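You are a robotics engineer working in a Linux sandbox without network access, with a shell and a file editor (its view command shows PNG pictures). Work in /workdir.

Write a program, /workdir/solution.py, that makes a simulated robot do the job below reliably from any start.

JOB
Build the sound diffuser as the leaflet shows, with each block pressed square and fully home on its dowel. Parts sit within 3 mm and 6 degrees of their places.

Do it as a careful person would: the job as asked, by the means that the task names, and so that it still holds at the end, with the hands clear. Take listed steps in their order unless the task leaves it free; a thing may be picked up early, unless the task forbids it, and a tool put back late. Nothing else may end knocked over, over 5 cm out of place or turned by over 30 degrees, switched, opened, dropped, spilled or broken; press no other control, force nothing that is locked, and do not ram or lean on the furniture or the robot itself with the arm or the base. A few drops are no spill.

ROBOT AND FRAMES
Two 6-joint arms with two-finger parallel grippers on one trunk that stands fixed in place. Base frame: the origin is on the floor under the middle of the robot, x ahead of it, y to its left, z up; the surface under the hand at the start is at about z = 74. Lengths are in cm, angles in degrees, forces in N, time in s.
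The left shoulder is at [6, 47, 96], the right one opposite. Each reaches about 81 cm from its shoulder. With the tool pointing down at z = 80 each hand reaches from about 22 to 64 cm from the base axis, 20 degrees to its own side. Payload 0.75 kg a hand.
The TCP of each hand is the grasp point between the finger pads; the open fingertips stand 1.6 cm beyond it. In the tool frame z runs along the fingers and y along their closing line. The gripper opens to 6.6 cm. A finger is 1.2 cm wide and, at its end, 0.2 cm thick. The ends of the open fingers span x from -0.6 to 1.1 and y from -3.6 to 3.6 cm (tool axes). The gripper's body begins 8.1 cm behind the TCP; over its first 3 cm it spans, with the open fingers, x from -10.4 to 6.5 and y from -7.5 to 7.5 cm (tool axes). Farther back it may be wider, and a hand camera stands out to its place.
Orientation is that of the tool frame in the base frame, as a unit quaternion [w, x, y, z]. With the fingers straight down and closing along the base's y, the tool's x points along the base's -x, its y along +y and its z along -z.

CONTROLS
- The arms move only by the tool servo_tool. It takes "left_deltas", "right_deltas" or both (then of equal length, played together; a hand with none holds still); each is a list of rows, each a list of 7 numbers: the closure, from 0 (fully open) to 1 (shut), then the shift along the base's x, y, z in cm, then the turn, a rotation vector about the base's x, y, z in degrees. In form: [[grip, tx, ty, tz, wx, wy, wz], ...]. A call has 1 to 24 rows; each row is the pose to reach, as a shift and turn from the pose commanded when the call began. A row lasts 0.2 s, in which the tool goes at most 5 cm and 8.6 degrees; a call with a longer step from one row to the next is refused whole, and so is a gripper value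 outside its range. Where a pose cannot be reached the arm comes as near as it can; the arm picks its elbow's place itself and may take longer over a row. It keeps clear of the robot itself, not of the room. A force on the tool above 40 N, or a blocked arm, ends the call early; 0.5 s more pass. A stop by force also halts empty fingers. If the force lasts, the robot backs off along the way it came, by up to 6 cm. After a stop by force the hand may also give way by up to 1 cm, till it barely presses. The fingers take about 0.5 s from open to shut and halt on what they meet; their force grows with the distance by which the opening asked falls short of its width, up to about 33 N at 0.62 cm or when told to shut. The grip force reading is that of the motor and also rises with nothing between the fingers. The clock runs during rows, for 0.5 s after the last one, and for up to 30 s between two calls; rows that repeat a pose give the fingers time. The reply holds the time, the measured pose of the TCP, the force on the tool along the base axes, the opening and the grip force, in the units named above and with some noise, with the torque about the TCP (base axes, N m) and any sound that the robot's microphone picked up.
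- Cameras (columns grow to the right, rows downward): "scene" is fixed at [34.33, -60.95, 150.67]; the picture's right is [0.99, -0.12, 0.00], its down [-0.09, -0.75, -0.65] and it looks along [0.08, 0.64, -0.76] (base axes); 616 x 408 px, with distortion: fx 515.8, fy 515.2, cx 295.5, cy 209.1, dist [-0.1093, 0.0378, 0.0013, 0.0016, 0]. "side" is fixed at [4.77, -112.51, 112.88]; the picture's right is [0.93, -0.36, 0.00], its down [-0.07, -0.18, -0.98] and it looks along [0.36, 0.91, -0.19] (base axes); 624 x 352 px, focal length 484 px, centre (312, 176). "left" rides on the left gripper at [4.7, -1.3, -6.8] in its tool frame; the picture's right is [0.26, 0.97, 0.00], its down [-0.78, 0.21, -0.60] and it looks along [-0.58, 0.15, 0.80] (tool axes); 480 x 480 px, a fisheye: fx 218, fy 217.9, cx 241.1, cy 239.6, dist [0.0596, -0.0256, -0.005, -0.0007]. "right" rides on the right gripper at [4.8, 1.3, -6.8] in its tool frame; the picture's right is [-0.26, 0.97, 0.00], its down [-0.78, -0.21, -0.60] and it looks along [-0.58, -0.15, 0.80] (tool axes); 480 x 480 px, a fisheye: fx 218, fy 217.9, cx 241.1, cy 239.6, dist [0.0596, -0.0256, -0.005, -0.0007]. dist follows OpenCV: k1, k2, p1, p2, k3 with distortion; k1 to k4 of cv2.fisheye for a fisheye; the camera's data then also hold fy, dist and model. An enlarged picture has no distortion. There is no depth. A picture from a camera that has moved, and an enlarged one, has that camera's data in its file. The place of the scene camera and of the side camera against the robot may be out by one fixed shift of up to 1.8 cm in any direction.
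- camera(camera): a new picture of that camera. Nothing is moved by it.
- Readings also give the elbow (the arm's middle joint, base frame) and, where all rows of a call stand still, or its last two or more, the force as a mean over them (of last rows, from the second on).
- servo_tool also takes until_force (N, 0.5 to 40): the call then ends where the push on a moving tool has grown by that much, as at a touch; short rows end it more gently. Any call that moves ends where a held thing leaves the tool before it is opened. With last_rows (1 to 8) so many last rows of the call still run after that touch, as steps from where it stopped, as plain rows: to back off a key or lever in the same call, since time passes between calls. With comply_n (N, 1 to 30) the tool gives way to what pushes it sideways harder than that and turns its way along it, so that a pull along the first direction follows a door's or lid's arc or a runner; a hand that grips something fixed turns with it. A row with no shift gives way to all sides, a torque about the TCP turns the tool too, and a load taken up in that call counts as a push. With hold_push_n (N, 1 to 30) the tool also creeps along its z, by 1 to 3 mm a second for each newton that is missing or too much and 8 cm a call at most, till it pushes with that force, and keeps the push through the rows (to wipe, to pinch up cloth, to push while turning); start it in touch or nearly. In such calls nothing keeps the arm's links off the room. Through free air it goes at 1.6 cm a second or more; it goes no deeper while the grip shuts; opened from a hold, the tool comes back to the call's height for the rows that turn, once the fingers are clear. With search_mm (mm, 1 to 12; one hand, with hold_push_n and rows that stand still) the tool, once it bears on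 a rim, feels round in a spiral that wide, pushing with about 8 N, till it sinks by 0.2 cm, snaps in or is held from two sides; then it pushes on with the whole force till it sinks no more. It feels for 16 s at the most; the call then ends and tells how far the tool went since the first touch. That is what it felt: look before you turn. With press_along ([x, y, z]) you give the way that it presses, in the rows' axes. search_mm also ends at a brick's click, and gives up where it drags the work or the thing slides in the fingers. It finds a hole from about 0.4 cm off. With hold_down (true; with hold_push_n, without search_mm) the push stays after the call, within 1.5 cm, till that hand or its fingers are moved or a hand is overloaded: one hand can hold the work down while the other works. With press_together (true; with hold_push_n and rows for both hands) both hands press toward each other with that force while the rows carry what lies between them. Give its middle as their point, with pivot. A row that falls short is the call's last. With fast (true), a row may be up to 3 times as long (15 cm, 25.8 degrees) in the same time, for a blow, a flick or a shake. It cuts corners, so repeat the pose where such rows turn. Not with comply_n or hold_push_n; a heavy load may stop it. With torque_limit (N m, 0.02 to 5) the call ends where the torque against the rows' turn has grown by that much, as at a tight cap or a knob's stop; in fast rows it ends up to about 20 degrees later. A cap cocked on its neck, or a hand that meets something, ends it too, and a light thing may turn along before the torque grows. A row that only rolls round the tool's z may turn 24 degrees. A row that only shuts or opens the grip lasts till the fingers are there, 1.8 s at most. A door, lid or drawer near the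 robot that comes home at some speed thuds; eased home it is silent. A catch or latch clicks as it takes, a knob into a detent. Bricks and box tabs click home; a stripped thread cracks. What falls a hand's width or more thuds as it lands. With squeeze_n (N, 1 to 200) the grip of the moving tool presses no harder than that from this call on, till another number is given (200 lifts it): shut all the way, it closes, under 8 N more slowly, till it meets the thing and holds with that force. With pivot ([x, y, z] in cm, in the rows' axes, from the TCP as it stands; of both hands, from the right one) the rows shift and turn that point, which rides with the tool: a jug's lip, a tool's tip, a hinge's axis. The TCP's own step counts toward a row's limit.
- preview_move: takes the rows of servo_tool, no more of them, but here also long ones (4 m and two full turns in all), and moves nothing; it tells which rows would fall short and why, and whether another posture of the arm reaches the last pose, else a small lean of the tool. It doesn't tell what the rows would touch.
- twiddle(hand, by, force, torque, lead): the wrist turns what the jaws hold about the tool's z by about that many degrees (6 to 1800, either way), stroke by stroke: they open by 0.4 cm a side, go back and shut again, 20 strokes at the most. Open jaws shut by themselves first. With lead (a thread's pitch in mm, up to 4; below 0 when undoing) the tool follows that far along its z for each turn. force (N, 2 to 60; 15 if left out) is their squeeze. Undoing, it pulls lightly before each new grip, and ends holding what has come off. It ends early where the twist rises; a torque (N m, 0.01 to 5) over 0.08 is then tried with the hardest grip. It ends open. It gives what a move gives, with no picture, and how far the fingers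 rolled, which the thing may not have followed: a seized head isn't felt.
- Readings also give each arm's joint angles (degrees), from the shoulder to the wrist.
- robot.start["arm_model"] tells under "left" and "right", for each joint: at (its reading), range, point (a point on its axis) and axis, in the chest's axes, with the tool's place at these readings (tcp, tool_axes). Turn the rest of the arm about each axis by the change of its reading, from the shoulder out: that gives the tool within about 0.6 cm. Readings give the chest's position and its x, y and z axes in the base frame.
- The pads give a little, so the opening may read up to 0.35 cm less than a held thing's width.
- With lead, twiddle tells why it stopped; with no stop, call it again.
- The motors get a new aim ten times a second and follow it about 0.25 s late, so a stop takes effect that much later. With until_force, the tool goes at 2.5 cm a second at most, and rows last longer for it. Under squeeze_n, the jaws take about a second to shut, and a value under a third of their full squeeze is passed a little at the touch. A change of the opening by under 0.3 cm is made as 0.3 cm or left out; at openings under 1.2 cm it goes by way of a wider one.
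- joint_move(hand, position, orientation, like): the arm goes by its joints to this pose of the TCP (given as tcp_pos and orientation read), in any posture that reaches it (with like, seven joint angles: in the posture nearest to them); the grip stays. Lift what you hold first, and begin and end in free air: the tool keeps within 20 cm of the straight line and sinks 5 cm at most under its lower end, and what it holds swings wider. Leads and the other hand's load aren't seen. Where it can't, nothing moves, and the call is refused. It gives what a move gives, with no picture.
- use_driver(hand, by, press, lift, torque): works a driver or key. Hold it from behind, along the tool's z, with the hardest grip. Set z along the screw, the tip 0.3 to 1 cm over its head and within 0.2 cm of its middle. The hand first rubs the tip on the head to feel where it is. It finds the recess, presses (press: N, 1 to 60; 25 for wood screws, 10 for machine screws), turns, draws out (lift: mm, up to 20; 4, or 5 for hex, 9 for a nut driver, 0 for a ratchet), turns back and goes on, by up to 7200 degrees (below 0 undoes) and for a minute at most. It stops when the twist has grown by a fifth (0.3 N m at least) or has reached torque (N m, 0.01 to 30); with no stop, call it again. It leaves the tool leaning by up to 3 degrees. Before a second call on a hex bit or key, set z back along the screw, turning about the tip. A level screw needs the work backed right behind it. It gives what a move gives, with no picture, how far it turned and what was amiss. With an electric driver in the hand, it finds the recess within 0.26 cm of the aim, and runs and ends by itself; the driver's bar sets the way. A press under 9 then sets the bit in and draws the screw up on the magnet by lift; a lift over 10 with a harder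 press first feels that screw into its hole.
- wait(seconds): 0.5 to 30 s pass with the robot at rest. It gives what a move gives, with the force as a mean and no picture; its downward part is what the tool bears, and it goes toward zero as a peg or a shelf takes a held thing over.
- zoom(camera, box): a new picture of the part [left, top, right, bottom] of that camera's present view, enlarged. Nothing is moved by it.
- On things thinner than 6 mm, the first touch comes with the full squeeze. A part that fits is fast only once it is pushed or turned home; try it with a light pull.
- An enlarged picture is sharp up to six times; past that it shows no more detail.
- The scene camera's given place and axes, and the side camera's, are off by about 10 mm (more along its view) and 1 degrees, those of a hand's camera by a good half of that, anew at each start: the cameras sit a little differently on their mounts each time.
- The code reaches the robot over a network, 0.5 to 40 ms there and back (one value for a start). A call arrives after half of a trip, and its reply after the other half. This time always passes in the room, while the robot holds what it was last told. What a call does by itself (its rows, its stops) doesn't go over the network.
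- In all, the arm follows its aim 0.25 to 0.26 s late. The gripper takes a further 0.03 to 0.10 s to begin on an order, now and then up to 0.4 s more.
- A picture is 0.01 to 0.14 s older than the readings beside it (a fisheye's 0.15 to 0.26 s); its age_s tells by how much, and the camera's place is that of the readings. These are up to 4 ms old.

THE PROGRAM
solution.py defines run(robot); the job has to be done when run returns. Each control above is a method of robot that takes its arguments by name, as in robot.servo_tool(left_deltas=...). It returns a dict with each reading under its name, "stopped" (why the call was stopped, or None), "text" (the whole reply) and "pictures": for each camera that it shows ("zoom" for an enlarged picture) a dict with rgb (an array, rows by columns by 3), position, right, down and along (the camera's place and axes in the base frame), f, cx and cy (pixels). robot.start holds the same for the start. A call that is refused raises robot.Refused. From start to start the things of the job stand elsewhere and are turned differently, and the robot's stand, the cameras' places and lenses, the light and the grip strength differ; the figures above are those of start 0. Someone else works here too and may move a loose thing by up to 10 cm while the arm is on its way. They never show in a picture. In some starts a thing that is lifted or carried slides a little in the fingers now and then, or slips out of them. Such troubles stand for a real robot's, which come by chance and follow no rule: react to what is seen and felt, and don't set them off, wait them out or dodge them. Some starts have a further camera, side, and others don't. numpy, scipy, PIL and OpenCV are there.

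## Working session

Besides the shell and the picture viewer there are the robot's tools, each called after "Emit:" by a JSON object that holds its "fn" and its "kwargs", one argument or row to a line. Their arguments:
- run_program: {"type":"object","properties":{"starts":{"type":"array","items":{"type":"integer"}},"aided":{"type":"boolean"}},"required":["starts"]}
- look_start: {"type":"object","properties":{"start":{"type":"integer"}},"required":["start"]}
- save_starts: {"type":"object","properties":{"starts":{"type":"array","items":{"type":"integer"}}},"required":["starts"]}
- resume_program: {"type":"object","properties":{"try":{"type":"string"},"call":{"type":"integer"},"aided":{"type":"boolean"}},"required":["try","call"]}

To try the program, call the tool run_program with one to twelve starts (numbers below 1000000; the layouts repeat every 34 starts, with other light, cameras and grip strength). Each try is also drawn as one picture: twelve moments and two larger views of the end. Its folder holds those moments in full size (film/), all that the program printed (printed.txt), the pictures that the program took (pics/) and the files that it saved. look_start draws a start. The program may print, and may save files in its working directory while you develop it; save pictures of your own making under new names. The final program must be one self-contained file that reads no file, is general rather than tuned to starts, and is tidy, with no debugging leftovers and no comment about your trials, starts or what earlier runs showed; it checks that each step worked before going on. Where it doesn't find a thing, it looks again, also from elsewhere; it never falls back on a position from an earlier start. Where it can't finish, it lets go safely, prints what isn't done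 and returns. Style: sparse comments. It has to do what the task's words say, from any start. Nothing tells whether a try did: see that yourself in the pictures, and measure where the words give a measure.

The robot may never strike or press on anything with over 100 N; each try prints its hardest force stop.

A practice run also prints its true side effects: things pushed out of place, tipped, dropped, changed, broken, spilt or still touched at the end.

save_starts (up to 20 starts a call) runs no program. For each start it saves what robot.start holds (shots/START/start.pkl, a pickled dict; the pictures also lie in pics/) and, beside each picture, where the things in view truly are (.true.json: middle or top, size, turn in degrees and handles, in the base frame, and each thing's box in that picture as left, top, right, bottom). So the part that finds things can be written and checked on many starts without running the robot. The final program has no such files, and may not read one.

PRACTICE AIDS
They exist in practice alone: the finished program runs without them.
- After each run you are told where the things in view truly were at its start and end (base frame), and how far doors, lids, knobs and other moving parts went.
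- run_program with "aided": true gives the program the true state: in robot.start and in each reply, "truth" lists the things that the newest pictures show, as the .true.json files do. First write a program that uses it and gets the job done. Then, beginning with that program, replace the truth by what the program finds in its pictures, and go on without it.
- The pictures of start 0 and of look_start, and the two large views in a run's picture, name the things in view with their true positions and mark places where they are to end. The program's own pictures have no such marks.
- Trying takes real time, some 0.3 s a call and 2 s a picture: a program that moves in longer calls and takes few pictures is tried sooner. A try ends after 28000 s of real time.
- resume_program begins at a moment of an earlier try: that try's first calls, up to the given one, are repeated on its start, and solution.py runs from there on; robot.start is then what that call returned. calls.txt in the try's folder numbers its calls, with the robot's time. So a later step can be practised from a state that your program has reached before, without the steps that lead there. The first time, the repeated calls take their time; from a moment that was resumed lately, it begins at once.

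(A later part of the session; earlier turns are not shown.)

```bash
cd /workdir; cat src/b_vision.py
```

```text
# ---------------------------------------------------------------- things

def box_edges(half, lift=0.0):
    """Rows of start, end and the two face normals for the twelve edges of a box."""
    out = []
    for a in range(3):
        b, c = (a + 1) % 3, (a + 2) % 3
        for sb, sc in itertools.product((-1, 1), repeat=2):
            first, second = sb * np.eye(3)[b], sc * np.eye(3)[c]
            middle = first * half[b] + second * half[c] + lift * EZ
            run = np.eye(3)[a] * half[a]
            out.append([middle - run, middle + run, first, second])
    return np.array(out)


CORNERS = np.array(list(itertools.product((-1, 1), repeat=3)), float)


class Posed:
    """Something with a pose that a fit may shift and turn."""
    size = 6
    carrier = None

    def nudge(self, step):
        self.pose = nudged(self.pose, step)


class Block(Posed):
    """Its frame lies in its middle; z runs from the hole to the top."""
    DRIFT = resting(0.02, 0.15)

    def __init__(self, kind, pose):
        self.kind, self.local = kind, pose
        self.length = LENGTH[kind]
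        self.half = np.array([SIDE, SIDE, self.length]) / 2
        self.edges = box_edges(self.half)
        self.cell, self.failures, self.presses = None, [], 0
        self.hole_odds = self.trust = 0.0

    @property
    def pose(self):
        return self.carrier.pose @ self.local if self.carrier else self.local

    @pose.setter
    def pose(self, pose):
        self.local = inverse(self.carrier.pose) @ pose if self.carrier else pose

    def ride(self, carrier):
        pose = self.pose
        self.carrier = carrier
        self.pose = pose

    def weigh_hole(self, odds):
        """Adds evidence that the hole is where the frame has it, and turns the frame round if need be."""
        self.hole_odds = np.clip(self.hole_odds + odds, -8, 8)
        if self.hole_odds < 0:
            self.local, self.hole_odds = self.local @ frame(rx(180)), -self.hole_odds

    def boxes(self):
        return [(self.pose, self.half)]

    def corners(self):
        return apply(self.pose, CORNERS * self.half)

    def points(self):
        return apply(self.pose, lattice(self.half, (3, 3, 5)))

    def outline(self, eye):
        return self.edges, np.full(12, CLASSES.index(self.kind))


class Board(Posed):
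    """Its frame lies on the table under its middle; the yellow plate is on its -y side."""
    kind = "board"
    DRIFT = resting(0.02, 0.05)

    def __init__(self, pose):
        self.pose, self.trust, self.plate_odds = pose, 0.0, np.zeros(4)
        self.dowels = np.array([cell_centre(c) for c in CELLS])
        inner = []
        for turn in rz(np.arange(4) * 90.0):
            ends = np.array([[INNER, -INNER, RIM], [INNER, INNER, RIM], EZ, -EX])
            inner.append(ends @ turn.T)
        self.edges = np.concatenate([box_edges([OUTER, OUTER, (RIM - FEET) / 2], (RIM + FEET) / 2), inner])

    def boxes(self):
        out = [(self.pose @ frame(origin=FLOOR / 2 * EZ), np.array([OUTER, OUTER, FLOOR / 2]))]
        for turn in rz(np.arange(4) * 90.0):
            middle = turn @ [(OUTER + INNER) / 2, 0, RIM / 2]
            out.append((self.pose @ frame(turn, middle), np.array([(OUTER - INNER) / 2, OUTER, RIM / 2])))
        return out

    def corners(self):
        return apply(self.pose, (CORNERS + EZ) * [OUTER, OUTER, RIM / 2])

    def outline(self, eye):
        """The frame's edges and, as seen from eye, the flanks and heads of the dowels."""
        toward = unit((eye - self.dowels) * [1, 1, 0])
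        across = np.cross(EZ, toward)
        up = np.broadcast_to(EZ, toward.shape)
        shoulder = self.dowels + (DOWEL_TOP - 0.08) * EZ
        steep = unit(eye - shoulder)[:, 2:] > 0.97
        rows = []
        for sign in (-1, 1):
            flank = sign * across * DOWEL_RADIUS
            rows.append([self.dowels + flank + (FLOOR + 0.3) * EZ, shoulder + flank, toward, sign * across - toward])
        for angle in (-60, 0, 60, 120, 180, 240):
            out = -toward @ rz(angle).T
            run = 0.16 * np.cross(EZ, out)
            point = shoulder + DOWEL_RADIUS * out
            shown = steep | (abs(angle) < 90)
            rows.append([point - run * shown, point + run * shown, up, out - 3 * up])
        rows = np.concatenate([np.stack(r, axis=1) for r in rows])
        kinds = np.r_[np.full(len(self.edges), NEUTRAL), np.full(len(rows), CLASSES.index("cream"))]
        return np.concatenate([self.edges, rows]), kinds


def hidden(points, eye, boxes):
    """Which of the points lie behind one of the boxes as seen from eye."""
    if not boxes:
        return np.zeros(len(points), bool)
    poses = np.array([b[0] for b in boxes])
    halves = np.array([b[1] for b in boxes])[:, None] - 0.03
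    start = (points[None] - poses[:, None, :3, 3]) @ poses[:, :3, :3]
    run = (eye - points)[None] @ poses[:, :3, :3]
    run = np.where(np.abs(run) < 1e-9, 1e-9, run)
    a, b = (-halves - start) / run, (halves - start) / run
    enter, leave = np.minimum(a, b).max(-1), np.maximum(a, b).min(-1)
    return ((enter < leave) & (leave > 0) & (enter < 1)).any(0)


# ---------------------------------------------------------------- pictures

CLASSES = ("cream", "teal", "orange", "brown", "neutral", "wood")
NEUTRAL = 4
# Log red and log blue against green, relative to the grey table: mean, spread along and across the hue.
HUES = {"cream": ((0.125, -0.29), 0.07, 0.03), "teal": ((-0.62, -0.01), 0.2, 0.06),
        "orange": ((0.59, -0.57), 0.17, 0.09), "brown": ((0.26, -0.16), 0.09, 0.045),
        "neutral": ((0.0, 0.02), 0.05, 0.045), "wood": ((0.195, -0.27), 0.05, 0.025)}


class View(Posed):
    """A picture with its lens and its pose (camera to world)."""

    def __init__(self, picture):
        self.rgb = np.asarray(picture["rgb"], np.float32)
        self.focal = np.array([picture["f"], picture.get("fy", picture["f"])], float)
        self.centre = np.array([picture["cx"], picture["cy"]], float)
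        self.model, self.dist = picture.get("model"), picture.get("dist")
        u, _, vt = np.linalg.svd(np.column_stack([picture[k] for k in ("right", "down", "along")]))
        self.pose = frame(u @ vt, picture["position"])
        self.clear = np.zeros(self.rgb.shape[:2], np.uint8)
        self.clear[2:-2, 2:-2] = 1
        if self.model == "fisheye":
            rows, columns = np.indices(self.clear.shape)
            self.clear[np.hypot(columns - self.centre[0], rows - self.centre[1]) > 1.1 * self.focal[0]] = 0
        self.hue = self.shares = None

    def lens(self, points):
        """Pixels of points given in the camera's frame."""
        xy, z = points[..., :2], points[..., 2]
        if self.model == "fisheye":
            r = np.maximum(norm(xy), 1e-9)
            angle = np.arctan2(r, z)
            bent = angle * np.polyval(np.r_[self.dist[::-1], 1], np.minimum(angle, 1.3) ** 2)
            flat = xy * (bent / r)[..., None]
        else:
            flat = xy / np.maximum(z, 1e-3)[..., None]
            if self.model == "radial":
                k1, k2, p1, p2, k3 = self.dist
                x, y = flat[..., 0], flat[..., 1]
                r2 = np.minimum(x * x + y * y, 1.0)
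                skew = np.stack([2 * p1 * x * y + p2 * (r2 + 2 * x * x), p1 * (r2 + 2 * y * y) + 2 * p2 * x * y], -1)
                flat = flat * np.polyval([k3, k2, k1, 1], r2)[..., None] + skew * (r2 < 1)[..., None]
        return flat * self.focal + self.centre

    def project(self, points):
        return self.lens((np.asarray(points) - self.pose[:3, 3]) @ self.pose[:3, :3])

    def rays(self, pixels):
        flat = (np.asarray(pixels, float) - self.centre) / self.focal
        guess = flat.copy()
        for _ in range(6):
            if self.model == "fisheye":
                r = np.maximum(norm(guess), 1e-9)[..., None]
                local = np.concatenate([guess * np.sin(r) / r, np.cos(r)], -1)
            else:
                local = np.concatenate([guess, np.ones_like(guess[..., :1])], -1)
            guess += flat - (self.lens(local) - self.centre) / self.focal
        return unit(local) @ self.pose[:3, :3].T

    def on_plane(self, pixels, height):
        rays = self.rays(pixels)
        return self.pose[:3, 3] + rays * ((height - self.pose[2, 3]) / np.minimum(rays[..., 2], -1e-3))[..., None]

    def pick(self, image, pixels):
        """Interpolated values at the pixels; zero outside the picture."""
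        flat = np.clip(pixels, -9, 9999).reshape(-1, 2).astype(np.float32)
        count = len(flat)
        grid = np.resize(flat, (count // 1000 + 1, 1000, 2)) if count else np.zeros((1, 1, 2), np.float32)
        values = cv2.remap(image, grid, None, cv2.INTER_LINEAR)
        return values.reshape((-1,) + image.shape[2:])[:count].reshape(pixels.shape[:-1] + image.shape[2:])

    def is_clear(self, pixels):
        return self.pick(self.clear, pixels) > 0

    def hull(self, corners):
        """The outline in pixels of a convex thing."""
        steps = np.linspace(0, 1, 9)[:, None, None]
        pairs = np.array(list(itertools.combinations(corners, 2)))
        pixels = self.project(pairs[:, 0] + steps * (pairs[:, 1] - pairs[:, 0])).reshape(-1, 2)
        return cv2.convexHull(np.clip(pixels, -3000, 3000).round().astype(np.int32))

    def cover(self, mask, corners, value, margin=0):
        outline = self.hull(corners)
        cv2.fillConvexPoly(mask, outline, value)
        if margin:
            cv2.polylines(mask, [outline], True, value, 2 * margin)

    def chroma(self):
        if self.hue is None:
            smooth = np.log(cv2.GaussianBlur(self.rgb, (0, 0), 0.8) + 4)
            self.hue = smooth[..., ::2] - smooth[..., 1:2]
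        return self.hue

    def classify(self, grey):
        """Each pixel's shares of the colour classes, given the hue of the grey table."""
        hue = self.chroma() - np.float32(grey)
        grain = (1.0 / (self.rgb[..., 1] + 8)) ** 2
        odds = []
        for name in CLASSES:
            mean, along, across = HUES[name]
            way = unit(np.array(mean))
            off = hue - np.float32(mean)
            a, b = off @ np.float32(way), off @ np.float32([-way[1], way[0]])
            va, vb = along ** 2 + grain, across ** 2 + grain
            odds.append((1 + (a * a / va + b * b / vb) / 6) ** -4 / np.sqrt(va * vb))
        total = sum(odds) + 0.05
        self.shares = [np.float32(o / total) for o in odds]

    def share(self, kinds, pixels):
        out = np.zeros(pixels.shape[:-1], np.float32)
        for k in np.unique(kinds):
            out[kinds == k] = self.pick(self.shares[k], pixels[kinds == k])
        return out


class Trace:
    """Points along the visible edges of some things, and the picture's edges found across them."""

    def __init__(self, view, things, boxes, reach):
        eye = view.pose[:3, 3]
        parts = [t.outline(apply(inverse(t.pose), eye)) for t in things]
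        owner = np.concatenate([np.full(len(p[0]), i) for i, p in enumerate(parts)])
        local, kinds = np.concatenate([p[0] for p in parts]), np.concatenate([p[1] for p in parts])
        poses = np.array([t.pose for t in things])[owner]
        world = np.einsum("eij,ekj->eki", poses[:, :3, :3], local)
        world[:, :2] += poses[:, None, :3, 3]
        facing = np.einsum("ekj,ej->ek", world[:, 2:], eye - world[:, 0]) > 0
        sight = unit(world[:, :2] - eye)
        length = norm(sight[:, 0] - sight[:, 1]) * view.focal[0]
        spacing = 4.0 * max(1.0, view.focal[0] / 400) ** 0.5
        counts = np.where(facing.any(1) & (length > 1.0), np.clip(length / spacing, 1, 40), 0).astype(int)
        edge = np.repeat(np.arange(len(counts)), counts)
        share = (np.arange(len(edge)) - (np.cumsum(counts) - counts)[edge] + 0.5) / counts[edge]
        points = world[edge, 0] + share[:, None] * (world[edge, 1] - world[edge, 0])
        keep = view.is_clear(view.project(points))
        keep[keep] = ~hidden(points[keep], eye, boxes)
        edge, share, points = edge[keep], share[keep], points[keep]
        pixels = view.project(points)
        tangent = unit(view.project(points + 0.01 * unit(world[edge, 1] - world[edge, 0])) - pixels)
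        normal = tangent[:, ::-1] * [1, -1]
        outward = unit(world[edge, 2]) + unit(world[edge, 3])
        flip = ((view.project(points + 0.01 * outward) - pixels) * normal).sum(1) < 0
        normal[flip] *= -1
        self.view, self.owner, self.kinds, self.edge = view, owner[edge], kinds[edge], edge
        self.local = local[edge, 0] + share[:, None] * (local[edge, 1] - local[edge, 0])
        self.pixels, self.normal, self.crease = pixels, normal, facing.all(1)[edge]
        self.search(tangent, reach)

    def search(self, tangent, reach):
        view, count = self.view, len(self.pixels)
        steps = np.arange(-reach - 3, reach + 3.1, 0.5)
        line = self.pixels[:, None] + steps[:, None] * self.normal[:, None]
        sideways = np.where(self.kinds == 0, 0.7, 1.3)[:, None, None] * tangent[:, None]
        rgb = sum(view.pick(view.rgb, line + k * sideways) for k in (-1, 0, 1)) / 3
        slope = norm(rgb[:, 4:] - rgb[:, :-4])[:, 3:-3]
        logs = np.log(rgb + 10)
        change = (logs[:, 10:] - logs[:, :-10])
        contrast = np.hypot(change.mean(-1), 2 * change.std(-1))
        own = view.share(self.kinds, line)
        inside, outside = own[:, :-10], own[:, 10:]
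        fits = np.where(self.crease[:, None], 0.4 * inside * outside, inside * (1 - 0.8 * outside))
        darker = inside * np.where(self.crease[:, None], 0.3, np.where(change.mean(-1) > 0, 1.0, 0.15))
        fits = np.where((self.kinds == NEUTRAL)[:, None], darker, fits)
        sharp = slope / (rgb[:, 5:-5].mean(-1) + 15)
        score = np.minimum(np.minimum(contrast, 1.5 * sharp) / 0.35, 1) * (0.04 + fits)
        clear = view.is_clear(line)
        score *= clear[:, :-10] & clear[:, 10:]
        left, middle, right = slope[:, :-2], slope[:, 1:-1], slope[:, 2:]
        score = score[:, 1:-1] * ((middle >= left) & (middle > right))
        offset = steps[6:-6] + 0.25 * np.clip((right - left) / np.maximum(2 * middle - left - right, 1e-6), -1, 1)
        best = np.argsort(-score, axis=1)[:, :4]
        rows = np.arange(count)[:, None]
        self.offsets, self.scores = offset[rows, best], score[rows, best]

    def residuals(self, things, width):
        """For each point: its place, the way to the likeliest picture edge, and the weight of that."""
        poses = np.array([t.pose for t in things])[self.owner]
        points = np.einsum("eij,ej->ei", poses[:, :3, :3], self.local) + poses[:, :3, 3]
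        moved = ((self.view.project(points) - self.pixels) * self.normal).sum(1)
        gaps = self.offsets - moved[:, None]
        weights = self.scores / (1 + (gaps / width) ** 2) ** 2
        best = weights.argmax(1)[:, None]
        return points, np.take_along_axis(gaps, best, 1)[:, 0], np.take_along_axis(weights, best, 1)[:, 0]

    def support(self, things, width=1.5):
        """Per thing: the number of visible outline points and the share of them that the picture bears out."""
        _, gaps, weights = self.residuals(things, width)
        outline = ~self.crease
        count = np.bincount(self.owner[outline], minlength=len(things))
        good = np.bincount(self.owner[outline], np.minimum(weights[outline] / 0.3, 1), len(things))
        return count, good / np.maximum(count, 1)


def adjust(views, things, movers, covariance, schedule, others=(), moved=None):
    """Shifts the movers till the edges of the things meet those in the pictures.

    covariance is that of the movers' errors (cm and degrees, world axes) and schedule lists how many
    pixels each pass searches. Returns the last traces and the new covariance.
    """
    starts = np.cumsum([0] + [m.size for m in movers])
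    slot = dict(zip(movers, starts))
    stiffness = np.linalg.inv(covariance)
    moved = np.zeros(starts[-1]) if moved is None else moved
    owners = [t if t in slot else t.carrier if t.carrier in slot else None for t in things]
    columns = np.array([slot.get(o, -1) for o in owners])
    for reach in schedule:
        boxes = [b for t in (*things, *others) for b in t.boxes()]
        traces = [Trace(v, things, boxes, reach) for v in views]
        for width in np.geomspace(max(reach * 0.8, 1.3), max(reach * 0.35, 1.0), 4):
            matrix, pull = stiffness.copy(), -stiffness @ moved
            origins = np.array([(o or t).pose[:3, 3] for o, t in zip(owners, things)])
            for trace in traces:
                view = trace.view
                points, gaps, weights = trace.residuals(things, width)
                shifts = view.project(points[:, None] + 1e-3 * np.eye(3)) - view.project(points)[:, None]
                slope = np.einsum("eij,ej->ei", shifts, trace.normal) / 1e-3
                rows = np.zeros((len(points), len(moved)))
                if view in slot:
                    lever = points - view.pose[:3, 3]
                    rows[:, slot[view]:slot[view] + 6] = -np.c_[slope, np.radians(np.cross(lever, slope))]
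                free = np.flatnonzero(columns[trace.owner] >= 0)
                lever = points[free] - origins[trace.owner[free]]
                rows[free[:, None], columns[trace.owner[free], None] + np.arange(6)] = \
                    np.c_[slope[free], np.radians(np.cross(lever, slope[free]))]
                weighted = rows.T * weights / width ** 2
                matrix += weighted @ rows
                pull += weighted @ gaps
            step = np.linalg.solve(matrix, pull)
            moved = moved + step
            for m in movers:
                m.nudge(step[slot[m]:slot[m] + m.size])
    return traces, np.linalg.inv(matrix)


SCATTER = np.random.default_rng(0).normal(size=(2000, 6)) * np.linspace(0, 1.3, 2000)[:, None] ** 0.3


def best_step(view, things, others, mover, covariance):
    """Of many likely steps of the mover, the one that puts the things' colours where the picture has them."""
    trace = Trace(view, things, [b for t in (*things, *others) for b in t.boxes()], 1)
    use = np.flatnonzero(~trace.crease & (trace.kinds != NEUTRAL))
    if len(use) < 12:
        return np.zeros(6)
    use = use[::len(use) // 250 + 1]
    points, inset, kinds = trace.residuals(things, 1)[0][use], 3.0 * trace.normal[use], trace.kinds[use]
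    steps = SCATTER @ np.linalg.cholesky(covariance).T
    change = nudged(mover.pose, steps) @ inverse(mover.pose)
    to_view = inverse(view.pose) @ (inverse(change) if mover is view else change)
    pixels = view.lens(np.einsum("sij,pj->psi", to_view[:, :3, :3], points) + to_view[:, :3, 3])
    gain = view.share(kinds, pixels - inset[:, None]) - view.share(kinds, pixels + inset[:, None])
    return steps[np.argmax(gain.mean(0) - 0.001 * norm(SCATTER) ** 2)]


def fit(view, thing, others, covariance, reach=8):
    """Fits one thing to a picture; returns the share of its outline that is borne out."""
    traces, _ = adjust([view], [thing], [thing], covariance, (reach, reach / 2, 2), others)
    count, support = traces[0].support([thing])
    return support[0] * min(1.0, count[0] / 15)


# ---------------------------------------------------------------- finding things

def plate_evidence(view, pose, boxes):
    """For each quarter turn of the board's frame: 1 if the yellow plate shows where it would lie, -1 if not."""
    plate = np.array([[x, -(OUTER + INNER) / 2, RIM + 0.05] for x in np.linspace(-1.5, 1.5, 5)])
    points = apply(pose, plate @ rz(-90.0 * np.arange(4))).reshape(-1, 3)
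    pixels = view.project(points)
    hue = view.pick(view.chroma(), pixels)
    yellow = (hue[:, 1] < -0.55) & (hue[:, 0] < 0.45)
    return (view.is_clear(pixels) * ~hidden(points, view.pose[:3, 3], boxes) * (2 * yellow - 1)).reshape(4, 5).mean(1)


def find_board(view, earlier=None, riders=()):
    """The board's pose, from its dark frame, its dowels and its plate, or None."""
    step, points = 0.7, ground(0.7, TABLE + RIM - 0.5)
    pixels = view.project(points)
    clear = np.float32(view.is_clear(pixels))
    light = np.log(view.pick(cv2.blur(view.rgb[..., 1], (3, 3)), pixels) + 5)
    neutral = view.pick(view.shares[NEUTRAL], pixels)
    padded = [np.pad(a, 24) for a in (clear, light, neutral)]

    def beside(offset):
        i, j = 24 + np.round(offset[:2] / step).astype(int)
        return [a[i:i + clear.shape[0], j:j + clear.shape[1]] for a in padded]

    guesses = []
    for yaw in range(0, 90, 4):
        gain, seen = np.zeros((2,) + clear.shape)
        for turn, along in itertools.product(rz(yaw + 90.0 * np.arange(4)), np.linspace(-8, 8, 7)):
            inner, outer = beside(turn @ [OUTER - 0.9, along, 0]), beside(turn @ [OUTER + 1.6, along, 0])
            gain += inner[0] * outer[0] * inner[2] * np.clip(outer[1] - inner[1], -0.3, 0.6)
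            seen += inner[0] * outer[0]
        score = gain / (seen + 8)
        guesses.append((score.max(), yaw, points.reshape(-1, 3)[score.argmax()]))
    best, found = 0.0, None
    for _, yaw, point in sorted(guesses, key=lambda g: -g[0])[:3]:
        for turn in rz(yaw + 90.0 * np.arange(4)):
            board = Board(frame(turn, [*point[:2], TABLE]))
            twins = [Block(b.kind, b.local) for b in riders]
            for twin in twins:
                twin.carrier = board
            things = [board] + twins
            traces, _ = adjust([view], things, [board], spread(1, 1, 1, 2, 2, 4), (12, 7, 4, 2))
            count, support = traces[0].support(things)
            alike = earlier is not None and earlier[:3, 0] @ board.pose[:3, 0] > 0.7
            seen = count @ support / (count.sum() + 20)
            score = seen + 0.3 * plate_evidence(view, board.pose, [])[0] + 0.2 * alike
            if seen > 0.6 and score > best:
                best, found = score, board.pose
    return found


def outline_gain(view, kind, poses, free):
    """For each pose of a block: how well its outline parts the block's colour from the rest."""
    block, own = Block(kind, None), view.shares[CLASSES.index(kind)]
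    start, end, first, second = block.edges.transpose(1, 0, 2)
    eyes = (inverse(poses) @ view.pose[:, 3])[:, None, :3] - start
    pose, edge = np.nonzero(((eyes * first).sum(-1) > 0) != ((eyes * second).sum(-1) > 0))
    along = start[edge, None] + np.array([0.14, 0.38, 0.62, 0.86])[:, None] * (end - start)[edge, None]
    outward = 0.35 * (first + second)[edge, None]
    to_view = (inverse(view.pose) @ poses)[pose]
    inner, outer = (view.lens(p @ to_view[:, :3, :3].transpose(0, 2, 1) + to_view[:, None, :3, 3])
                    for p in (along - outward, along + outward))
    weight = (view.pick(free, inner) > 0) * view.is_clear(outer) * norm(end - start)[edge, None]
    contrast = norm(np.log(view.pick(view.rgb, inner) + 10) - np.log(view.pick(view.rgb, outer) + 10))
    gain = view.pick(own, inner) * np.clip(np.maximum(1 - view.pick(own, outer), 0.8 * contrast), 0, 1)
    seen = np.bincount(pose, weight.sum(1), len(poses))
    whole = np.bincount(pose, 4 * norm(end - start)[edge], len(poses))
    return np.bincount(pose, (gain * weight).sum(1), len(poses)) / np.maximum(seen, 0.75 * whole + 1e-6)


def unexplained(view, kind, known):
    free = view.clear.copy()
    for thing in known:
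        if thing.kind == kind:
            view.cover(free, thing.corners(), 0)
    return free


def find_blocks(view, kind, known, area):
    """Blocks of a kind that rest on that area of the table and are none of the known things, each with its support."""
    free, own = unexplained(view, kind, known), view.shares[CLASSES.index(kind)]
    poses = []
    for height, turns in ((SIDE / 2, rz(np.arange(0, 180, 10)) @ ry(90)), (LENGTH[kind] / 2, rz(np.arange(0, 90, 10)))):
        middles = ground(0.7, TABLE + height).reshape(-1, 3)
        middles = middles[(norm(middles - view.pose[:3, 3]) < 55) & (area[on_grid(middles)] > 0)]
        middles = middles[view.pick(own * free, view.project(middles)) > 0.3]
        core = view.pick(own * free, view.project(middles[:, None] + 1.1 * np.vstack([np.eye(3), -np.eye(3)]))).mean(1)
        ring = view.pick(own, view.project(middles[:, None] + 7 * rz(np.arange(0, 360, 30))[..., 0])).mean(1)
        order = np.argsort(ring - core)[:300]
        poses.append(frame(turns, middles[order[(core - ring / 2)[order] > 0.35], None]).reshape(-1, 4, 4))
    poses, found = np.concatenate(poses), []
    if not len(poses):
        return found
    gains = outline_gain(view, kind, poses, free) + 0.08 * (kind == "cream") * poses[:, 2, 2]
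    for _ in range(10):
        if gains.max() < 0.35:
            break
        block = Block(kind, poses[gains.argmax()])
        gains[norm(poses[:, :3, 3] - block.pose[:3, 3]) < 1.5] = 0
        others = known + [b for b, _ in found]
        support = fit(view, block, others, resting(0.5, 5))
        if kind == "cream" and block.pose[2, 2] < 0.5:
            upright = Block(kind, frame(rz(heading(block.pose[:3, 2])), block.pose[:3, 3] - 0.5 * EZ))
            seen = fit(view, upright, others, resting(0.7, 5), 12)
            block, support = (upright, seen) if seen > support - 0.12 else (block, support)
        if support > 0.55 and not any(overlap(block, other) for other in others):
            found.append((block, support))
            view.cover(free, block.corners(), 0)
            gains *= view.pick(free, view.project(poses[:, :3, 3]))
    return found


def find_stray(view, kind, known, area, dice):
    """Like find_blocks, for one block that has come to lie any way on top of other things."""
    free = unexplained(view, kind, known)
    blobs = cv2.erode(np.uint8(view.shares[CLASSES.index(kind)] * free > 0.5), np.ones((9, 9)))
    pixels = np.argwhere(blobs)[:, ::-1]
    if len(pixels) < 20:
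        return []
    middles = view.on_plane(dice.choice(pixels, 200000), TABLE + dice.uniform(2, 17, 200000))
    beside = np.any([footprint(t.corners(), 3.0) for t in known], axis=0) * area
    middles = middles[(beside[on_grid(middles)] > 0) & (norm(middles - view.pose[:3, 3]) < 40)][:30000]
    if len(middles) < 100:
        return []
    poses = frame(Rotation.from_quat(dice.normal(size=(len(middles), 4))).as_matrix(), middles)
    for keep, scale in ((400, 1.0), (200, 0.7), (100, 0.45), (60, 0.3)):
        poses = poses[np.argsort(-outline_gain(view, kind, poses, free))[:keep]]
        steps = dice.normal(size=(6000 // keep, keep, 6)) * scale * [0.6, 0.6, 1.2, 12, 12, 12]
        poses = np.concatenate([poses, nudged(poses, steps).reshape(-1, 4, 4)])
    found = []
    for pose in poses[np.argsort(-outline_gain(view, kind, poses, free))[:200:20]]:
        block = Block(kind, pose)
        support = fit(view, block, known, spread(1, 1, 1, 10, 10, 10))
        if support > 0.7 and block.corners()[:, 2].min() > TABLE - 0.7 and not any(overlap(block, t) for t in known):
            found.append((block, support))
    return sorted(found, key=lambda f: -f[1])[:1]


def overlap(block, other):
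    points = apply(block.pose, np.vstack([CORNERS * (block.half - 0.7), np.linspace(-EZ, EZ, 7) * (block.half - 1)]))
    return any((np.abs(apply(inverse(pose), points)) < half).all(1).any() for pose, half in other.boxes())


DISC = np.stack(np.meshgrid(np.linspace(-1.5, 1.5, 25), np.linspace(-1.5, 1.5, 25)), -1)


class EndFace:
    """The end of a block that faces the camera, as far as it shows."""

    def __init__(self, view, block, boxes):
        eye = apply(inverse(block.pose), view.pose[:3, 3])
        self.end = np.sign(eye[2])
        sight = eye - self.end * block.half * EZ
        facing = self.end * unit(sight)[2]
        self.points = apply(block.pose, np.dstack([DISC, np.full(DISC.shape[:2], self.end * block.half[2])]))
        self.span = facing / norm(sight)
        self.shown = facing > 0.25 and self.span > 0.008
        if self.shown:
            covered = hidden(self.points.reshape(-1, 3), view.pose[:3, 3], boxes).reshape(DISC.shape[:2])
            free = view.is_clear(view.project(self.points)) & ~covered
            self.ring = free & (norm(DISC) > 0.75) & (norm(DISC) < 1.5)
            self.shown = free[norm(DISC) < 0.9].all() and self.ring.sum() > 200

    def evidence(self, view):
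        """Log odds that the hole is in the block's -z end."""
        sharpness = self.span * view.focal[0]
        smooth = cv2.GaussianBlur(view.rgb.sum(-1), (0, 0), max(0.3, 0.06 * sharpness))
        light = np.log(view.pick(smooth, view.project(self.points)) + 15)
        x, y = DISC[..., 0], DISC[..., 1]
        terms = np.dstack([np.ones_like(x), x, y, x * y, x * x - y * y])
        light -= terms @ np.linalg.lstsq(terms[self.ring], light[self.ring], rcond=None)[0]
        spot, grain = np.sqrt(np.mean(light[norm(DISC) < 0.5] ** 2)), light[self.ring].std()
        weight = np.interp(grain, [0.08, 0.16], [1, 0]) * np.interp(sharpness, [2, 7], [0, 1])
        return -self.end * weight * np.clip(6 * np.log(spot / 0.1), -3, 4)
```

```bash
cd /workdir; cat src/c_arm.py
```

```text
# ---------------------------------------------------------------- arms

UPPER, BEND, FOREARM, HAND = 30.594, 11.31, 30.0, 19.97
LOW = np.array([-110, -50, 23, -135, 12, -166.0])
HIGH = np.array([110, 68, 150, 135, 121, 166.0])
OPEN, PINCH = 6.6, 5.0  # openings: in full, and for going round a block
PAD, TIP = 0.9, 1.7  # from the TCP to the middle of the pads and to their ends
# Sections of a finger in the tool frame: z, half width, and its inner and outer face beyond half the gap.
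FINGER = np.array([[TIP, 0.6, 0.0, 0.2], [-3.4, 2.35, 0.35, 2.55], [-5.3, 3.3, 0.5, 3.0],
                   [-6.5, 3.0, 0.6, 3.0], [-8.1, 2.1, 0.7, 2.9]])
# Middles and half sizes in the tool frame: rail, camera, motor, bracket and wrist.
BODY = np.array([[[0, 0, -9.6], [2.3, 7.5, 1.5]], [[5.4, 0, -7.6], [1.1, 2.4, 1]], [[0, 0, -14], [2.6, 2, 3.5]],
                 [[-8.7, 0, -12.6], [3, 2.1, 2.2]], [[0, 0, -20], [4, 4, 4]]])
# How far each joint rests from its command after it has turned backward and forward.
LAG = np.array([[0.17, 2.65, 0.58, 0.15, 0.32, 0.17], [-0.17, 0.33, -0.18, -0.15, -0.12, -0.17]])
STIFFNESS = np.array([3.5, 3.5, 5.0, 1.5, 1.5, 1.5])  # N m per degree


def tool_pose(joints, base):
    q = np.moveaxis(joints, -1, 0)
    waist = rz(q[0])
    forearm = waist @ ry(q[1] + q[2])
    tool = forearm @ rz(q[3]) @ ry(q[4]) @ rz(q[5])
    return frame(tool, base + UPPER * (waist @ ry(q[1] + BEND))[..., 2] + FOREARM * forearm[..., 2] + HAND * tool[..., 2])


def joint_angles(pose, base):
    """The posture with the elbow up; out of reach, the elbow comes out straight."""
    reach = pose[..., :3, 3] - HAND * pose[..., :3, 2] - base
    bend = np.arccos(np.clip((norm(reach) ** 2 - UPPER ** 2 - FOREARM ** 2) / (2 * UPPER * FOREARM), -1, 1))
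    lean = np.arctan2(norm(reach[..., :2]), reach[..., 2])
    shoulder = np.degrees(lean - np.arctan2(FOREARM * np.sin(bend), UPPER + FOREARM * np.cos(bend))) - BEND
    elbow = np.degrees(bend) + BEND
    w = np.swapaxes(rz(heading(reach)) @ ry(shoulder + elbow), -1, -2) @ pose[..., :3, :3]
    wrist = np.degrees([np.arctan2(w[..., 1, 2], w[..., 0, 2]), np.arccos(np.clip(w[..., 2, 2], -1, 1)),
                        np.arctan2(w[..., 2, 1], -w[..., 2, 0])])
    return np.stack([heading(reach), shoulder, elbow, *wrist], -1)


def pointing(bearing, tilt, roll=0.0):
    """Fingers down and leaning by tilt toward the bearing; at roll 0 the camera is on the near side."""
    return rz(bearing) @ ry(180 - np.asarray(tilt)) @ rz(roll)


def finger_sections(gap):
    return np.array([[[[x, side * (gap / 2 + y), z] for x in (-half, half) for y in (inner, outer)]
                      for z, half, inner, outer in FINGER] for side in (-1, 1)])


class Halted(Exception):
    """A step did not go as planned."""


class Arm:
    """One arm: its readings, its calibration and its moves, which make up for the joints' friction."""
    size = 15
    PRIOR = spread(1.5, 0.5, 0.5, 3.5, 1.2, 3, 0.7, 0.7, 0.7, 0.6, 0.6, 0.6, 0.45, 0.45, 0.35)
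    DRIFT = PRIOR * 0.004 ** 2

    def __init__(self, robot, side):
        self.robot, self.side = robot, side
        self.sign = 1 if side == "right" else -1
        self.base = np.array([6.0, -47.0 * self.sign, 96.0])
        self.error = np.zeros(self.size)  # joint offsets, base shift, camera mount
        self.slack = np.eye(4)  # what the newest picture showed beyond the calibration
        self.lag = LAG.copy()
        self.opening, self.load, self.grey, self.oriented = OPEN, None, None, False
        self.read(robot.start)
        self.command, self.adrift = self.joints - self.lag[1], True
        self.mount = inverse(tool_pose(self.joints, self.base)) @ View(robot.start["pictures"][side]).pose

    def read(self, reply):
        w, x, y, z = reply[self.side + "_orientation"]
        pose = frame(Rotation.from_quat([x, y, z, w]).as_matrix(), reply[self.side + "_tcp_pos"])
        self.joints = joint_angles(pose, self.base)
        self.gap = reply[self.side + "_finger_gap"]
        self.force = np.array(reply.get(self.side + "_mean force", reply[self.side + "_wrist_force"]))

    def nudge(self, step):
        self.error = self.error + step

    def forward(self, joints):
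        return self.slack @ tool_pose(joints + self.error[:6], self.base + self.error[6:9])

    def solve(self, pose):
        return joint_angles(inverse(self.slack) @ pose, self.base + self.error[6:9]) - self.error[:6]

    def reaches(self, pose, spare=0.0):
        joints = self.solve(pose)
        return ((joints > LOW + spare) & (joints < HIGH - spare)).all(-1)

    @property
    def pose(self):
        return self.forward(self.joints)

    def lens_pose(self):
        return nudged(self.mount, self.error[9:])

    def lens_slopes(self):
        """How the camera's pose depends on the calibration."""
        here, columns = self.pose @ self.lens_pose(), []
        for step in 1e-3 * np.eye(self.size):
            self.nudge(step)
            columns.append(between(here, self.pose @ self.lens_pose()) / 1e-3)
            self.nudge(-step)
        return np.transpose(columns)

    def picture(self, box=None):
        if box is None:
            return View(self.robot.camera(camera=self.side)["pictures"][self.side])
        return View(self.robot.zoom(camera=self.side, box=[int(v) for v in box])["pictures"]["zoom"])

    def send(self, commands):
        """Plays joint commands as rows, with more between them where a step is too long."""
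        commands, k = [self.command, *commands], 1
        while k < len(commands):
            step = between(*tool_pose(np.array(commands[k - 1:k + 1]), self.base))
            if norm(step[:3]) > 4.8 or norm(step[3:]) > 8.3:
                commands.insert(k, (commands[k - 1] + commands[k]) / 2)
            else:
                k += 1
        for first in range(0, len(commands) - 1, 24):
            part = np.array(commands[first:first + 25])
            start, *poses = tool_pose(part, self.base)
            rows = [[float(1 - self.opening / OPEN), *map(float, between(start, pose))] for pose in poses]
            reply = self.robot.servo_tool(**{self.side + "_deltas": rows})
            self.read(reply)
            self.command = part[-1]
            if reply["stopped"] or "out of reach" in reply["text"]:
                self.command, self.adrift = self.joints, True
                raise Halted(reply["stopped"] or "a pose is out of reach")
            if self.load and not self.holds():
                raise Halted("the block has left the fingers")

    def holds(self):
        return SIDE - 0.5 < self.gap < SIDE + 0.5

    def anchor(self):
        """Makes the commanded pose known again; for free air."""
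        if self.adrift:
            self.command = self.joints - self.lag[0]
            pose = tool_pose(self.command, self.base)
            x, y, z, w = map(float, Rotation.from_matrix(pose[:3, :3]).as_quat())
            self.read(self.robot.joint_move(hand=self.side, position=pose[:3, 3].tolist(), orientation=[w, x, y, z]))
            self.adrift = False

    def follow(self, path, pace=1.0, learn=True):
        """Goes smoothly along a path of postures."""
        path = np.vstack([self.joints, path])
        poses = tool_pose(path, self.base)
        turns = Rotation.from_matrix(poses[1:, :3, :3] @ poses[:-1, :3, :3].transpose(0, 2, 1)).magnitude()
        effort = np.maximum(norm(np.diff(poses[:, :3, 3], axis=0)) / 3.6, np.degrees(turns) / 6.5) / pace
        effort = np.r_[0, np.cumsum(effort + 1e-6)]
        parts = int(effort[-1] / 17) + 1
        count = int(1.15 * effort[-1] / parts) + 3
        ramp = min(2.5, count / 2)
        speed = np.minimum(np.minimum(np.arange(count) + 0.8, count - np.arange(count) - 0.6) / ramp, 1)
        for part in range(parts):
            marks = (part + np.cumsum(speed) / speed.sum()) * effort[-1] / parts
            self.pursue(np.transpose([np.interp(marks, effort, q) for q in path.T]), learn)

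    def pursue(self, postures, learn):
        at, command, run, commands = self.joints, self.command, np.zeros(6), []
        for posture in postures:
            step = np.where(np.abs(posture - at) > 0.025, posture - at, 0)
            run = np.where(step * run < 0, step, run + step)
            command = np.where(step == 0, command, posture - np.where(step > 0, self.lag[1], self.lag[0]))
            commands.append(command)
            at = at + step
        self.send(commands + [command])
        if learn and not self.adrift:
            for way, moved in enumerate((run < -0.25, run > 0.25)):
                seen = np.clip(self.joints - command, LAG[way] - 0.6, LAG[way] + 0.6)
                self.lag[way] += 0.25 * moved * (seen - self.lag[way])

    def line(self, pose, pace=0.5, learn=True):
        steps = np.linspace(0, 1, 13)[1:, None] * between(self.pose, pose)
        self.follow(self.solve(nudged(self.pose, steps)), pace, learn)

    def settle(self, pose, point=(0, 0, 0), tolerance=0.1, tries=2):
        """Corrects what is left of the error at a point of the tool frame."""
        for _ in range(tries):
            miss = (apply(pose, point) - apply(self.pose, point)) * [1, 1, 0.5]
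            if norm(miss) < tolerance and norm(between(self.pose, pose)[3:]) < 0.4 + 3 * tolerance:
                break
            self.line(pose)

    def press(self, pose, point, force, sway=0.0):
        """Pushes a point of the tool frame down from the pose with about that force, circling with a force of sway."""
        posture = self.solve(pose)
        slopes = (self.forward(posture + 0.01 * np.eye(6)) - pose)[:, :3] @ [*point, 1] / 0.01
        give = slopes.T * np.degrees(0.01) / STIFFNESS
        share = np.clip(0.5 + (posture - force * give[2] - self.joints) / 0.2, 0, 1)
        command = posture - force * give[2] - (self.lag[0] + share * (self.lag[1] - self.lag[0]))
        circle = sway * rz(np.arange(0, 720 * (sway > 0), 51.0))[..., 0] @ give
        self.send([*np.linspace(self.command, command, 5)[1:], *(command + circle), command])

    def grip(self, opening):
        if opening != self.opening:
            self.opening = opening
            self.send([self.command])
```

```bash
cd /workdir; cat src/d_map.py
```

```text
# ---------------------------------------------------------------- the map

JITTER = spread(0.06, 0.06, 0.06, 0.15, 0.15, 0.15)
SURE = 3.0  # log odds at which a hole's place counts as known


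class Map:
    """The board, the blocks and the arms' calibrations, refined together with every picture."""

    def __init__(self, arms):
        self.arms, self.members = arms, list(arms)
        self.covariance = block_diag(*[a.PRIOR for a in arms])
        self.board, self.blocks, self.lost = None, [], []
        self.dice = np.random.default_rng(1)
        self.surface = np.zeros((2,) + GRID.shape[:2])  # votes for bare table: of any colour, grey
        self.usable, self.area = None, np.ones(GRID.shape[:2], np.uint8)
        self.bounds = (-66.0, 66.0, 66.0)  # right, left and far

    def things(self):
        return [self.board] * (self.board is not None) + [b for b in self.blocks if b.carrier not in self.arms]

    def loose(self):
        return [b for b in self.blocks if b.carrier is None]

    def seated(self):
        return [b for b in self.blocks if b.cell]

    def pending(self):
        return [c for c in CELLS if c not in [b.cell for b in self.seated()]]

    def complete(self):
        return self.board is not None and self.board.trust > 0.9 and all(len(self.known(k)) >= COUNT[k] for k in STEPS)

    def cell_under(self, block):
        """The cell of its colour whose dowel a block has been put on, if any."""
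        pose = inverse(self.board.pose) @ block.pose
        for cell in self.pending():
            offset = pose[:3, 3] - seat_pose(block.kind, cell)[:3, 3]
            if PLAN[cell[0]][cell[1]] == block.kind and norm(offset[:2]) < 0.6 and offset[2] < 0.9 and abs(pose[2, 2]) > 0.99:
                return cell
        return None

    def known(self, kind):
        return [b for b in self.blocks if b.kind == kind and b.trust > 0.9]

    def span(self, member):
        first = sum(m.size for m in self.members[:self.members.index(member)])
        return slice(first, first + member.size)

    def forget(self, member):
        if member in self.members:
            span = self.span(member)
            self.covariance = np.delete(np.delete(self.covariance, span, 0), span, 1)
            self.members.remove(member)

    def loosen(self, member, covariance):
        self.forget(member)
        self.members.append(member)
        self.covariance = block_diag(self.covariance, covariance)

    def drop(self, block):
        self.forget(block)
        self.blocks.remove(block)
        self.lost.append(block.pose[:3, 3])

    def calibrated(self, arm):
        return self.covariance[self.span(arm), self.span(arm)].diagonal()[9:11].max() < 0.22 ** 2

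    def look(self, arm):
        """Takes a picture with the hand's camera and brings the map up to date with it."""
        view = arm.picture()
        arm.slack = np.eye(4)
        view.pose, view.support = arm.lens_pose(), {}
        pieces = [np.vstack(piece) for finger in finger_sections(arm.gap) for piece in zip(finger, finger[1:])]
        for piece in pieces + [BODY[0, 0] + CORNERS * BODY[0, 1] * [1, 0.2, 1] + [0, y, 0.7] for y in range(-6, 7, 3)]:
            view.cover(view.clear, piece, 0, 5 if self.calibrated(arm) else 20)
        view.pose = arm.pose @ arm.lens_pose()
        if arm.grey is None:
            arm.grey = table_hue(view)
        view.classify(arm.grey)
        if arm.load:
            self.see_load(arm, view)
        if arm.oriented or self.orient(arm, view):
            self.track(arm, view)
            arm.slack = view.pose @ inverse(arm.pose @ arm.lens_pose())
            self.judge(arm, view)
        return view

    def orient(self, arm, view):
        """Takes the first bearings of a hand's camera from the board."""
        pose = find_board(view, self.board and self.board.pose, self.seated())
        if pose is None:
            return False
        if self.board is None:
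            self.board = Board(frame(rz(heading(pose[:3, 0])), [*pose[:2, 3], TABLE]))
            self.loosen(self.board, resting(10, 30))
        quarters = round(heading((inverse(pose) @ self.board.pose)[:3, 0]) / 90)
        view.pose = self.board.pose @ inverse(pose @ frame(rz(90.0 * quarters))) @ view.pose
        arm.oriented = True
        return True

    def see_load(self, arm, view):
        """Measures how the block sits in the fingers, then masks it."""
        load, others = arm.load, self.things()
        axes, best, load.seen = block_diag(*[arm.pose[:3, :3]] * 2), load.pose, 0.25
        for errors in (spread(0.3, 0.1, 0.3, 1.5, 3, 1.5), spread(1.2, 0.15, 1.2, 3, 16, 3), spread(2.5, 0.2, 2.5, 3, 45, 3)):
            twin, wide = Block(load.kind, load.pose), errors[0, 0] > 1
            if wide:
                twin.nudge(best_step(view, [twin], others, twin, axes @ errors @ axes.T))
            seen = fit(view, twin, others, axes @ errors @ axes.T, 10)
            if seen > load.seen + 0.15:
                best, load.seen = twin.pose, seen
            if load.seen > 0.8:
                break
        load.pose = best
        face = EndFace(view, load, [b for t in others for b in t.boxes()])
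        if face.shown and load.seen > 0.7 and load.hole_odds < SURE:
            load.weigh_hole(face.evidence(view))
        view.cover(view.clear, load.corners(), 0, 4)

    def track(self, arm, view):
        for member in self.members:
            self.covariance[self.span(member), self.span(member)] += member.DRIFT
        expected, slopes = arm.pose @ arm.lens_pose(), arm.lens_slopes()
        own = slopes @ self.covariance[self.span(arm), self.span(arm)] @ slopes.T + JITTER
        things, schedule = self.things(), (7, 3)
        if own.diagonal()[3:].max() > 0.6 ** 2:
            schedule = (12, 7, 3)
            if np.allclose(view.pose, expected):
                view.nudge(best_step(view, things, (), view, own))
        traces, _ = adjust([view], things, [view], own, schedule, moved=between(expected, view.pose))
        support = self.support(traces[0], things, 2.0)
        self.review_board(view, *support[self.board])
        self.review_blocks(view, support)
        things, shared = self.things(), slopes @ self.covariance[self.span(arm)]
        joint = np.block([[own, shared], [shared.T, self.covariance]])
        moved = np.r_[between(expected, view.pose), np.zeros(len(self.covariance))]
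        traces, joint = adjust([view], things, [view] + self.members, joint, (5, 2), moved=moved)
        self.covariance = (joint[6:, 6:] + joint[6:, 6:].T) / 2
        view.support = self.support(traces[0], things, 1.5)

    def support(self, trace, things, width):
        """For each thing: how many of its outline's points show and the share borne out; the board's with its blocks."""
        count, seen = trace.support(things, width)
        whole = count * [t is self.board or t.carrier is self.board for t in things]
        return {**dict(zip(things, zip(count, seen))), self.board: (whole.sum(), whole @ seen / max(whole.sum(), 1))}

    def review_board(self, view, count, seen):
        """Looks for the board if it is not where the map has it."""
        if count > 60 and seen < 0.5 or self.board.trust < 0:
            pose = find_board(view, self.board.pose, self.seated())
            if pose is not None and pose[2, 2] > 0.998 and abs(pose[2, 3] - TABLE) < 1:
                self.board.pose = frame(rz(heading(pose[:3, 0])), [*pose[:2, 3], TABLE])
                self.board.plate_odds[:], self.board.trust = 0, 0.0
                self.loosen(self.board, resting(2, 5))

    def review_blocks(self, view, support):
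        """Looks for blocks that the map lacks or has somewhere else."""
        doubtful = [b for b in self.loose() if support[b][0] > 12 and support[b][1] < 0.8]
        for kind in STEPS:
            known = [t for t in self.things() if t not in doubtful]
            lacking = len([b for b in self.known(kind) if b not in doubtful]) < COUNT[kind]
            found = [(*f, resting(10, 30)) for f in find_blocks(view, kind, known, self.area) if lacking or f[1] > 0.8]
            if self.usable is not None and len(self.known(kind)) < COUNT[kind] and not any(f[1] > 0.85 for f in found):
                found += [(*f, spread(2, 2, 2, 15, 15, 15)) for f in find_stray(view, kind, known, self.area, self.dice)]
            for block, seen, errors in found:
                rivals = [b for b in self.loose() if overlap(block, b) or overlap(b, block)]
                if any(seen < support[b][1] + 0.1 for b in rivals):
                    continue
                for rival in rivals:
                    alike = rival.pose[:3, 2] @ block.pose[:3, 2]
                    if rival.kind == kind and abs(alike) > 0.9:
                        block.weigh_hole(np.sign(alike) * min(rival.hole_odds, 2))
                        block.trust = min(rival.trust, 1)
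                    self.drop(rival)
                self.blocks.append(block)
                self.loosen(block, errors)
                support[block] = (0, seen)

    def judge(self, arm, view):
        """Weighs what the picture says about each thing, the places of the holes and the bare table."""
        board, boxes = self.board, [b for t in self.things() for b in t.boxes()]
        for thing in [board] + self.loose():
            count, seen = view.support[thing]
            vote = np.interp(seen, [0.3, 0.55, 0.8], [-1.5, 0, 0.8]) * np.clip((count - 8) / 20, 0, 1)
            thing.trust = np.clip(thing.trust + vote, -1, 2.5)
        if view.support[board][1] > 0.6 and not self.seated():
            board.plate_odds += plate_evidence(view, board.pose, boxes)
            quarters = board.plate_odds.argmax()
            board.pose, board.plate_odds = board.pose @ frame(rz(90.0 * quarters)), np.roll(board.plate_odds, -quarters)
        for block in self.loose():
            if block.trust < 0:
                self.drop(block)
            elif view.support[block][1] > 0.65 and block.hole_odds < SURE:
                self.see_hole(arm, view, block, boxes)
        if self.usable is None and self.calibrated(arm):
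            self.see_table(view, boxes)

    def see_hole(self, arm, view, block, boxes):
        face = EndFace(view, block, boxes)
        if face.shown:
            if face.span * view.focal[0] < 7:
                middle = np.clip(view.project(face.points.mean((0, 1))), 35, np.array(view.clear.shape[::-1]) - 36)
                pose, view = view.pose, arm.picture([*middle - 35, *middle + 35])
                view.pose = pose
            block.weigh_hole(face.evidence(view))

    def see_table(self, view, boxes):
        pixels = view.project(GRID)
        near = view.is_clear(pixels) & (norm(GRID - view.pose[:3, 3]) < 42)
        covered = np.zeros_like(view.clear)
        for pose, half in boxes:
            view.cover(covered, apply(pose, CORNERS * half), 1, 3)
        near &= view.pick(covered, pixels) == 0
        light, grey = view.pick(view.rgb[..., 1], pixels), view.pick(view.shares[NEUTRAL], pixels) > 0.5
        wooden = view.pick(view.shares[CLASSES.index("wood")] + view.shares[CLASSES.index("cream")], pixels) > 0.5
        if (near & grey).sum() > 1000:
            lit = light > 0.4 * np.median(light[near & grey])
            hue = view.pick(view.chroma(), pixels) - np.median(view.pick(view.chroma(), pixels)[near & grey], axis=0)
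            gaudy = grown(np.uint8(near & (norm(hue) > 0.2) & (np.abs(hue @ [0.8, 0.6]) > 0.2)), 0.75) > 0
            self.surface += near * (2.0 * np.array([lit & (grey | wooden) & ~gaudy, lit & grey]) - 1)

    def stake_out(self):
        """Settles what may be used of the table: the job's own part and the wide bare stretches beside it."""
        corners = np.vstack([t.corners() for t in self.things() if t.trust > 0.9])
        own, far = footprint(corners), max(corners[:, 0].max() + 1.5, 60)
        bare, grey = np.uint8(self.surface > 0)
        rows = (grey | own).sum(1)
        bare = shrunk(grown(bare | own, 0.9), 0.9)
        bare[:np.argmax(rows > 0.5 * rows.max()) + 2] = bare[GRID[..., 0] > far] = 0
        _, parts = cv2.connectedComponents(shrunk(np.pad(bare, 1), 6.5)[1:-1, 1:-1] | own)
        self.usable = grown(np.uint8(parts == parts[own > 0][0]), 6.5) & bare
        self.area = grown(self.usable, 5.0)
        across = GRID[0, self.usable.any(0), 1]
        self.bounds = (across.min(), across.max(), far)
        self.lost.clear()


def table_hue(view):
    """The hue of the grey table, from the lighter half of what lies before the robot."""
    points = ground(1.0).reshape(-1, 3)
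    pixels = view.project(points[(np.abs(points[:, :2] - [47, 0]) < [15, 18]).all(1)])
    pixels = pixels[view.is_clear(pixels)]
    light = view.pick(view.rgb, pixels)[:, 1]
    return np.median(view.pick(view.chroma(), pixels)[light >= np.median(light)], axis=0)
```

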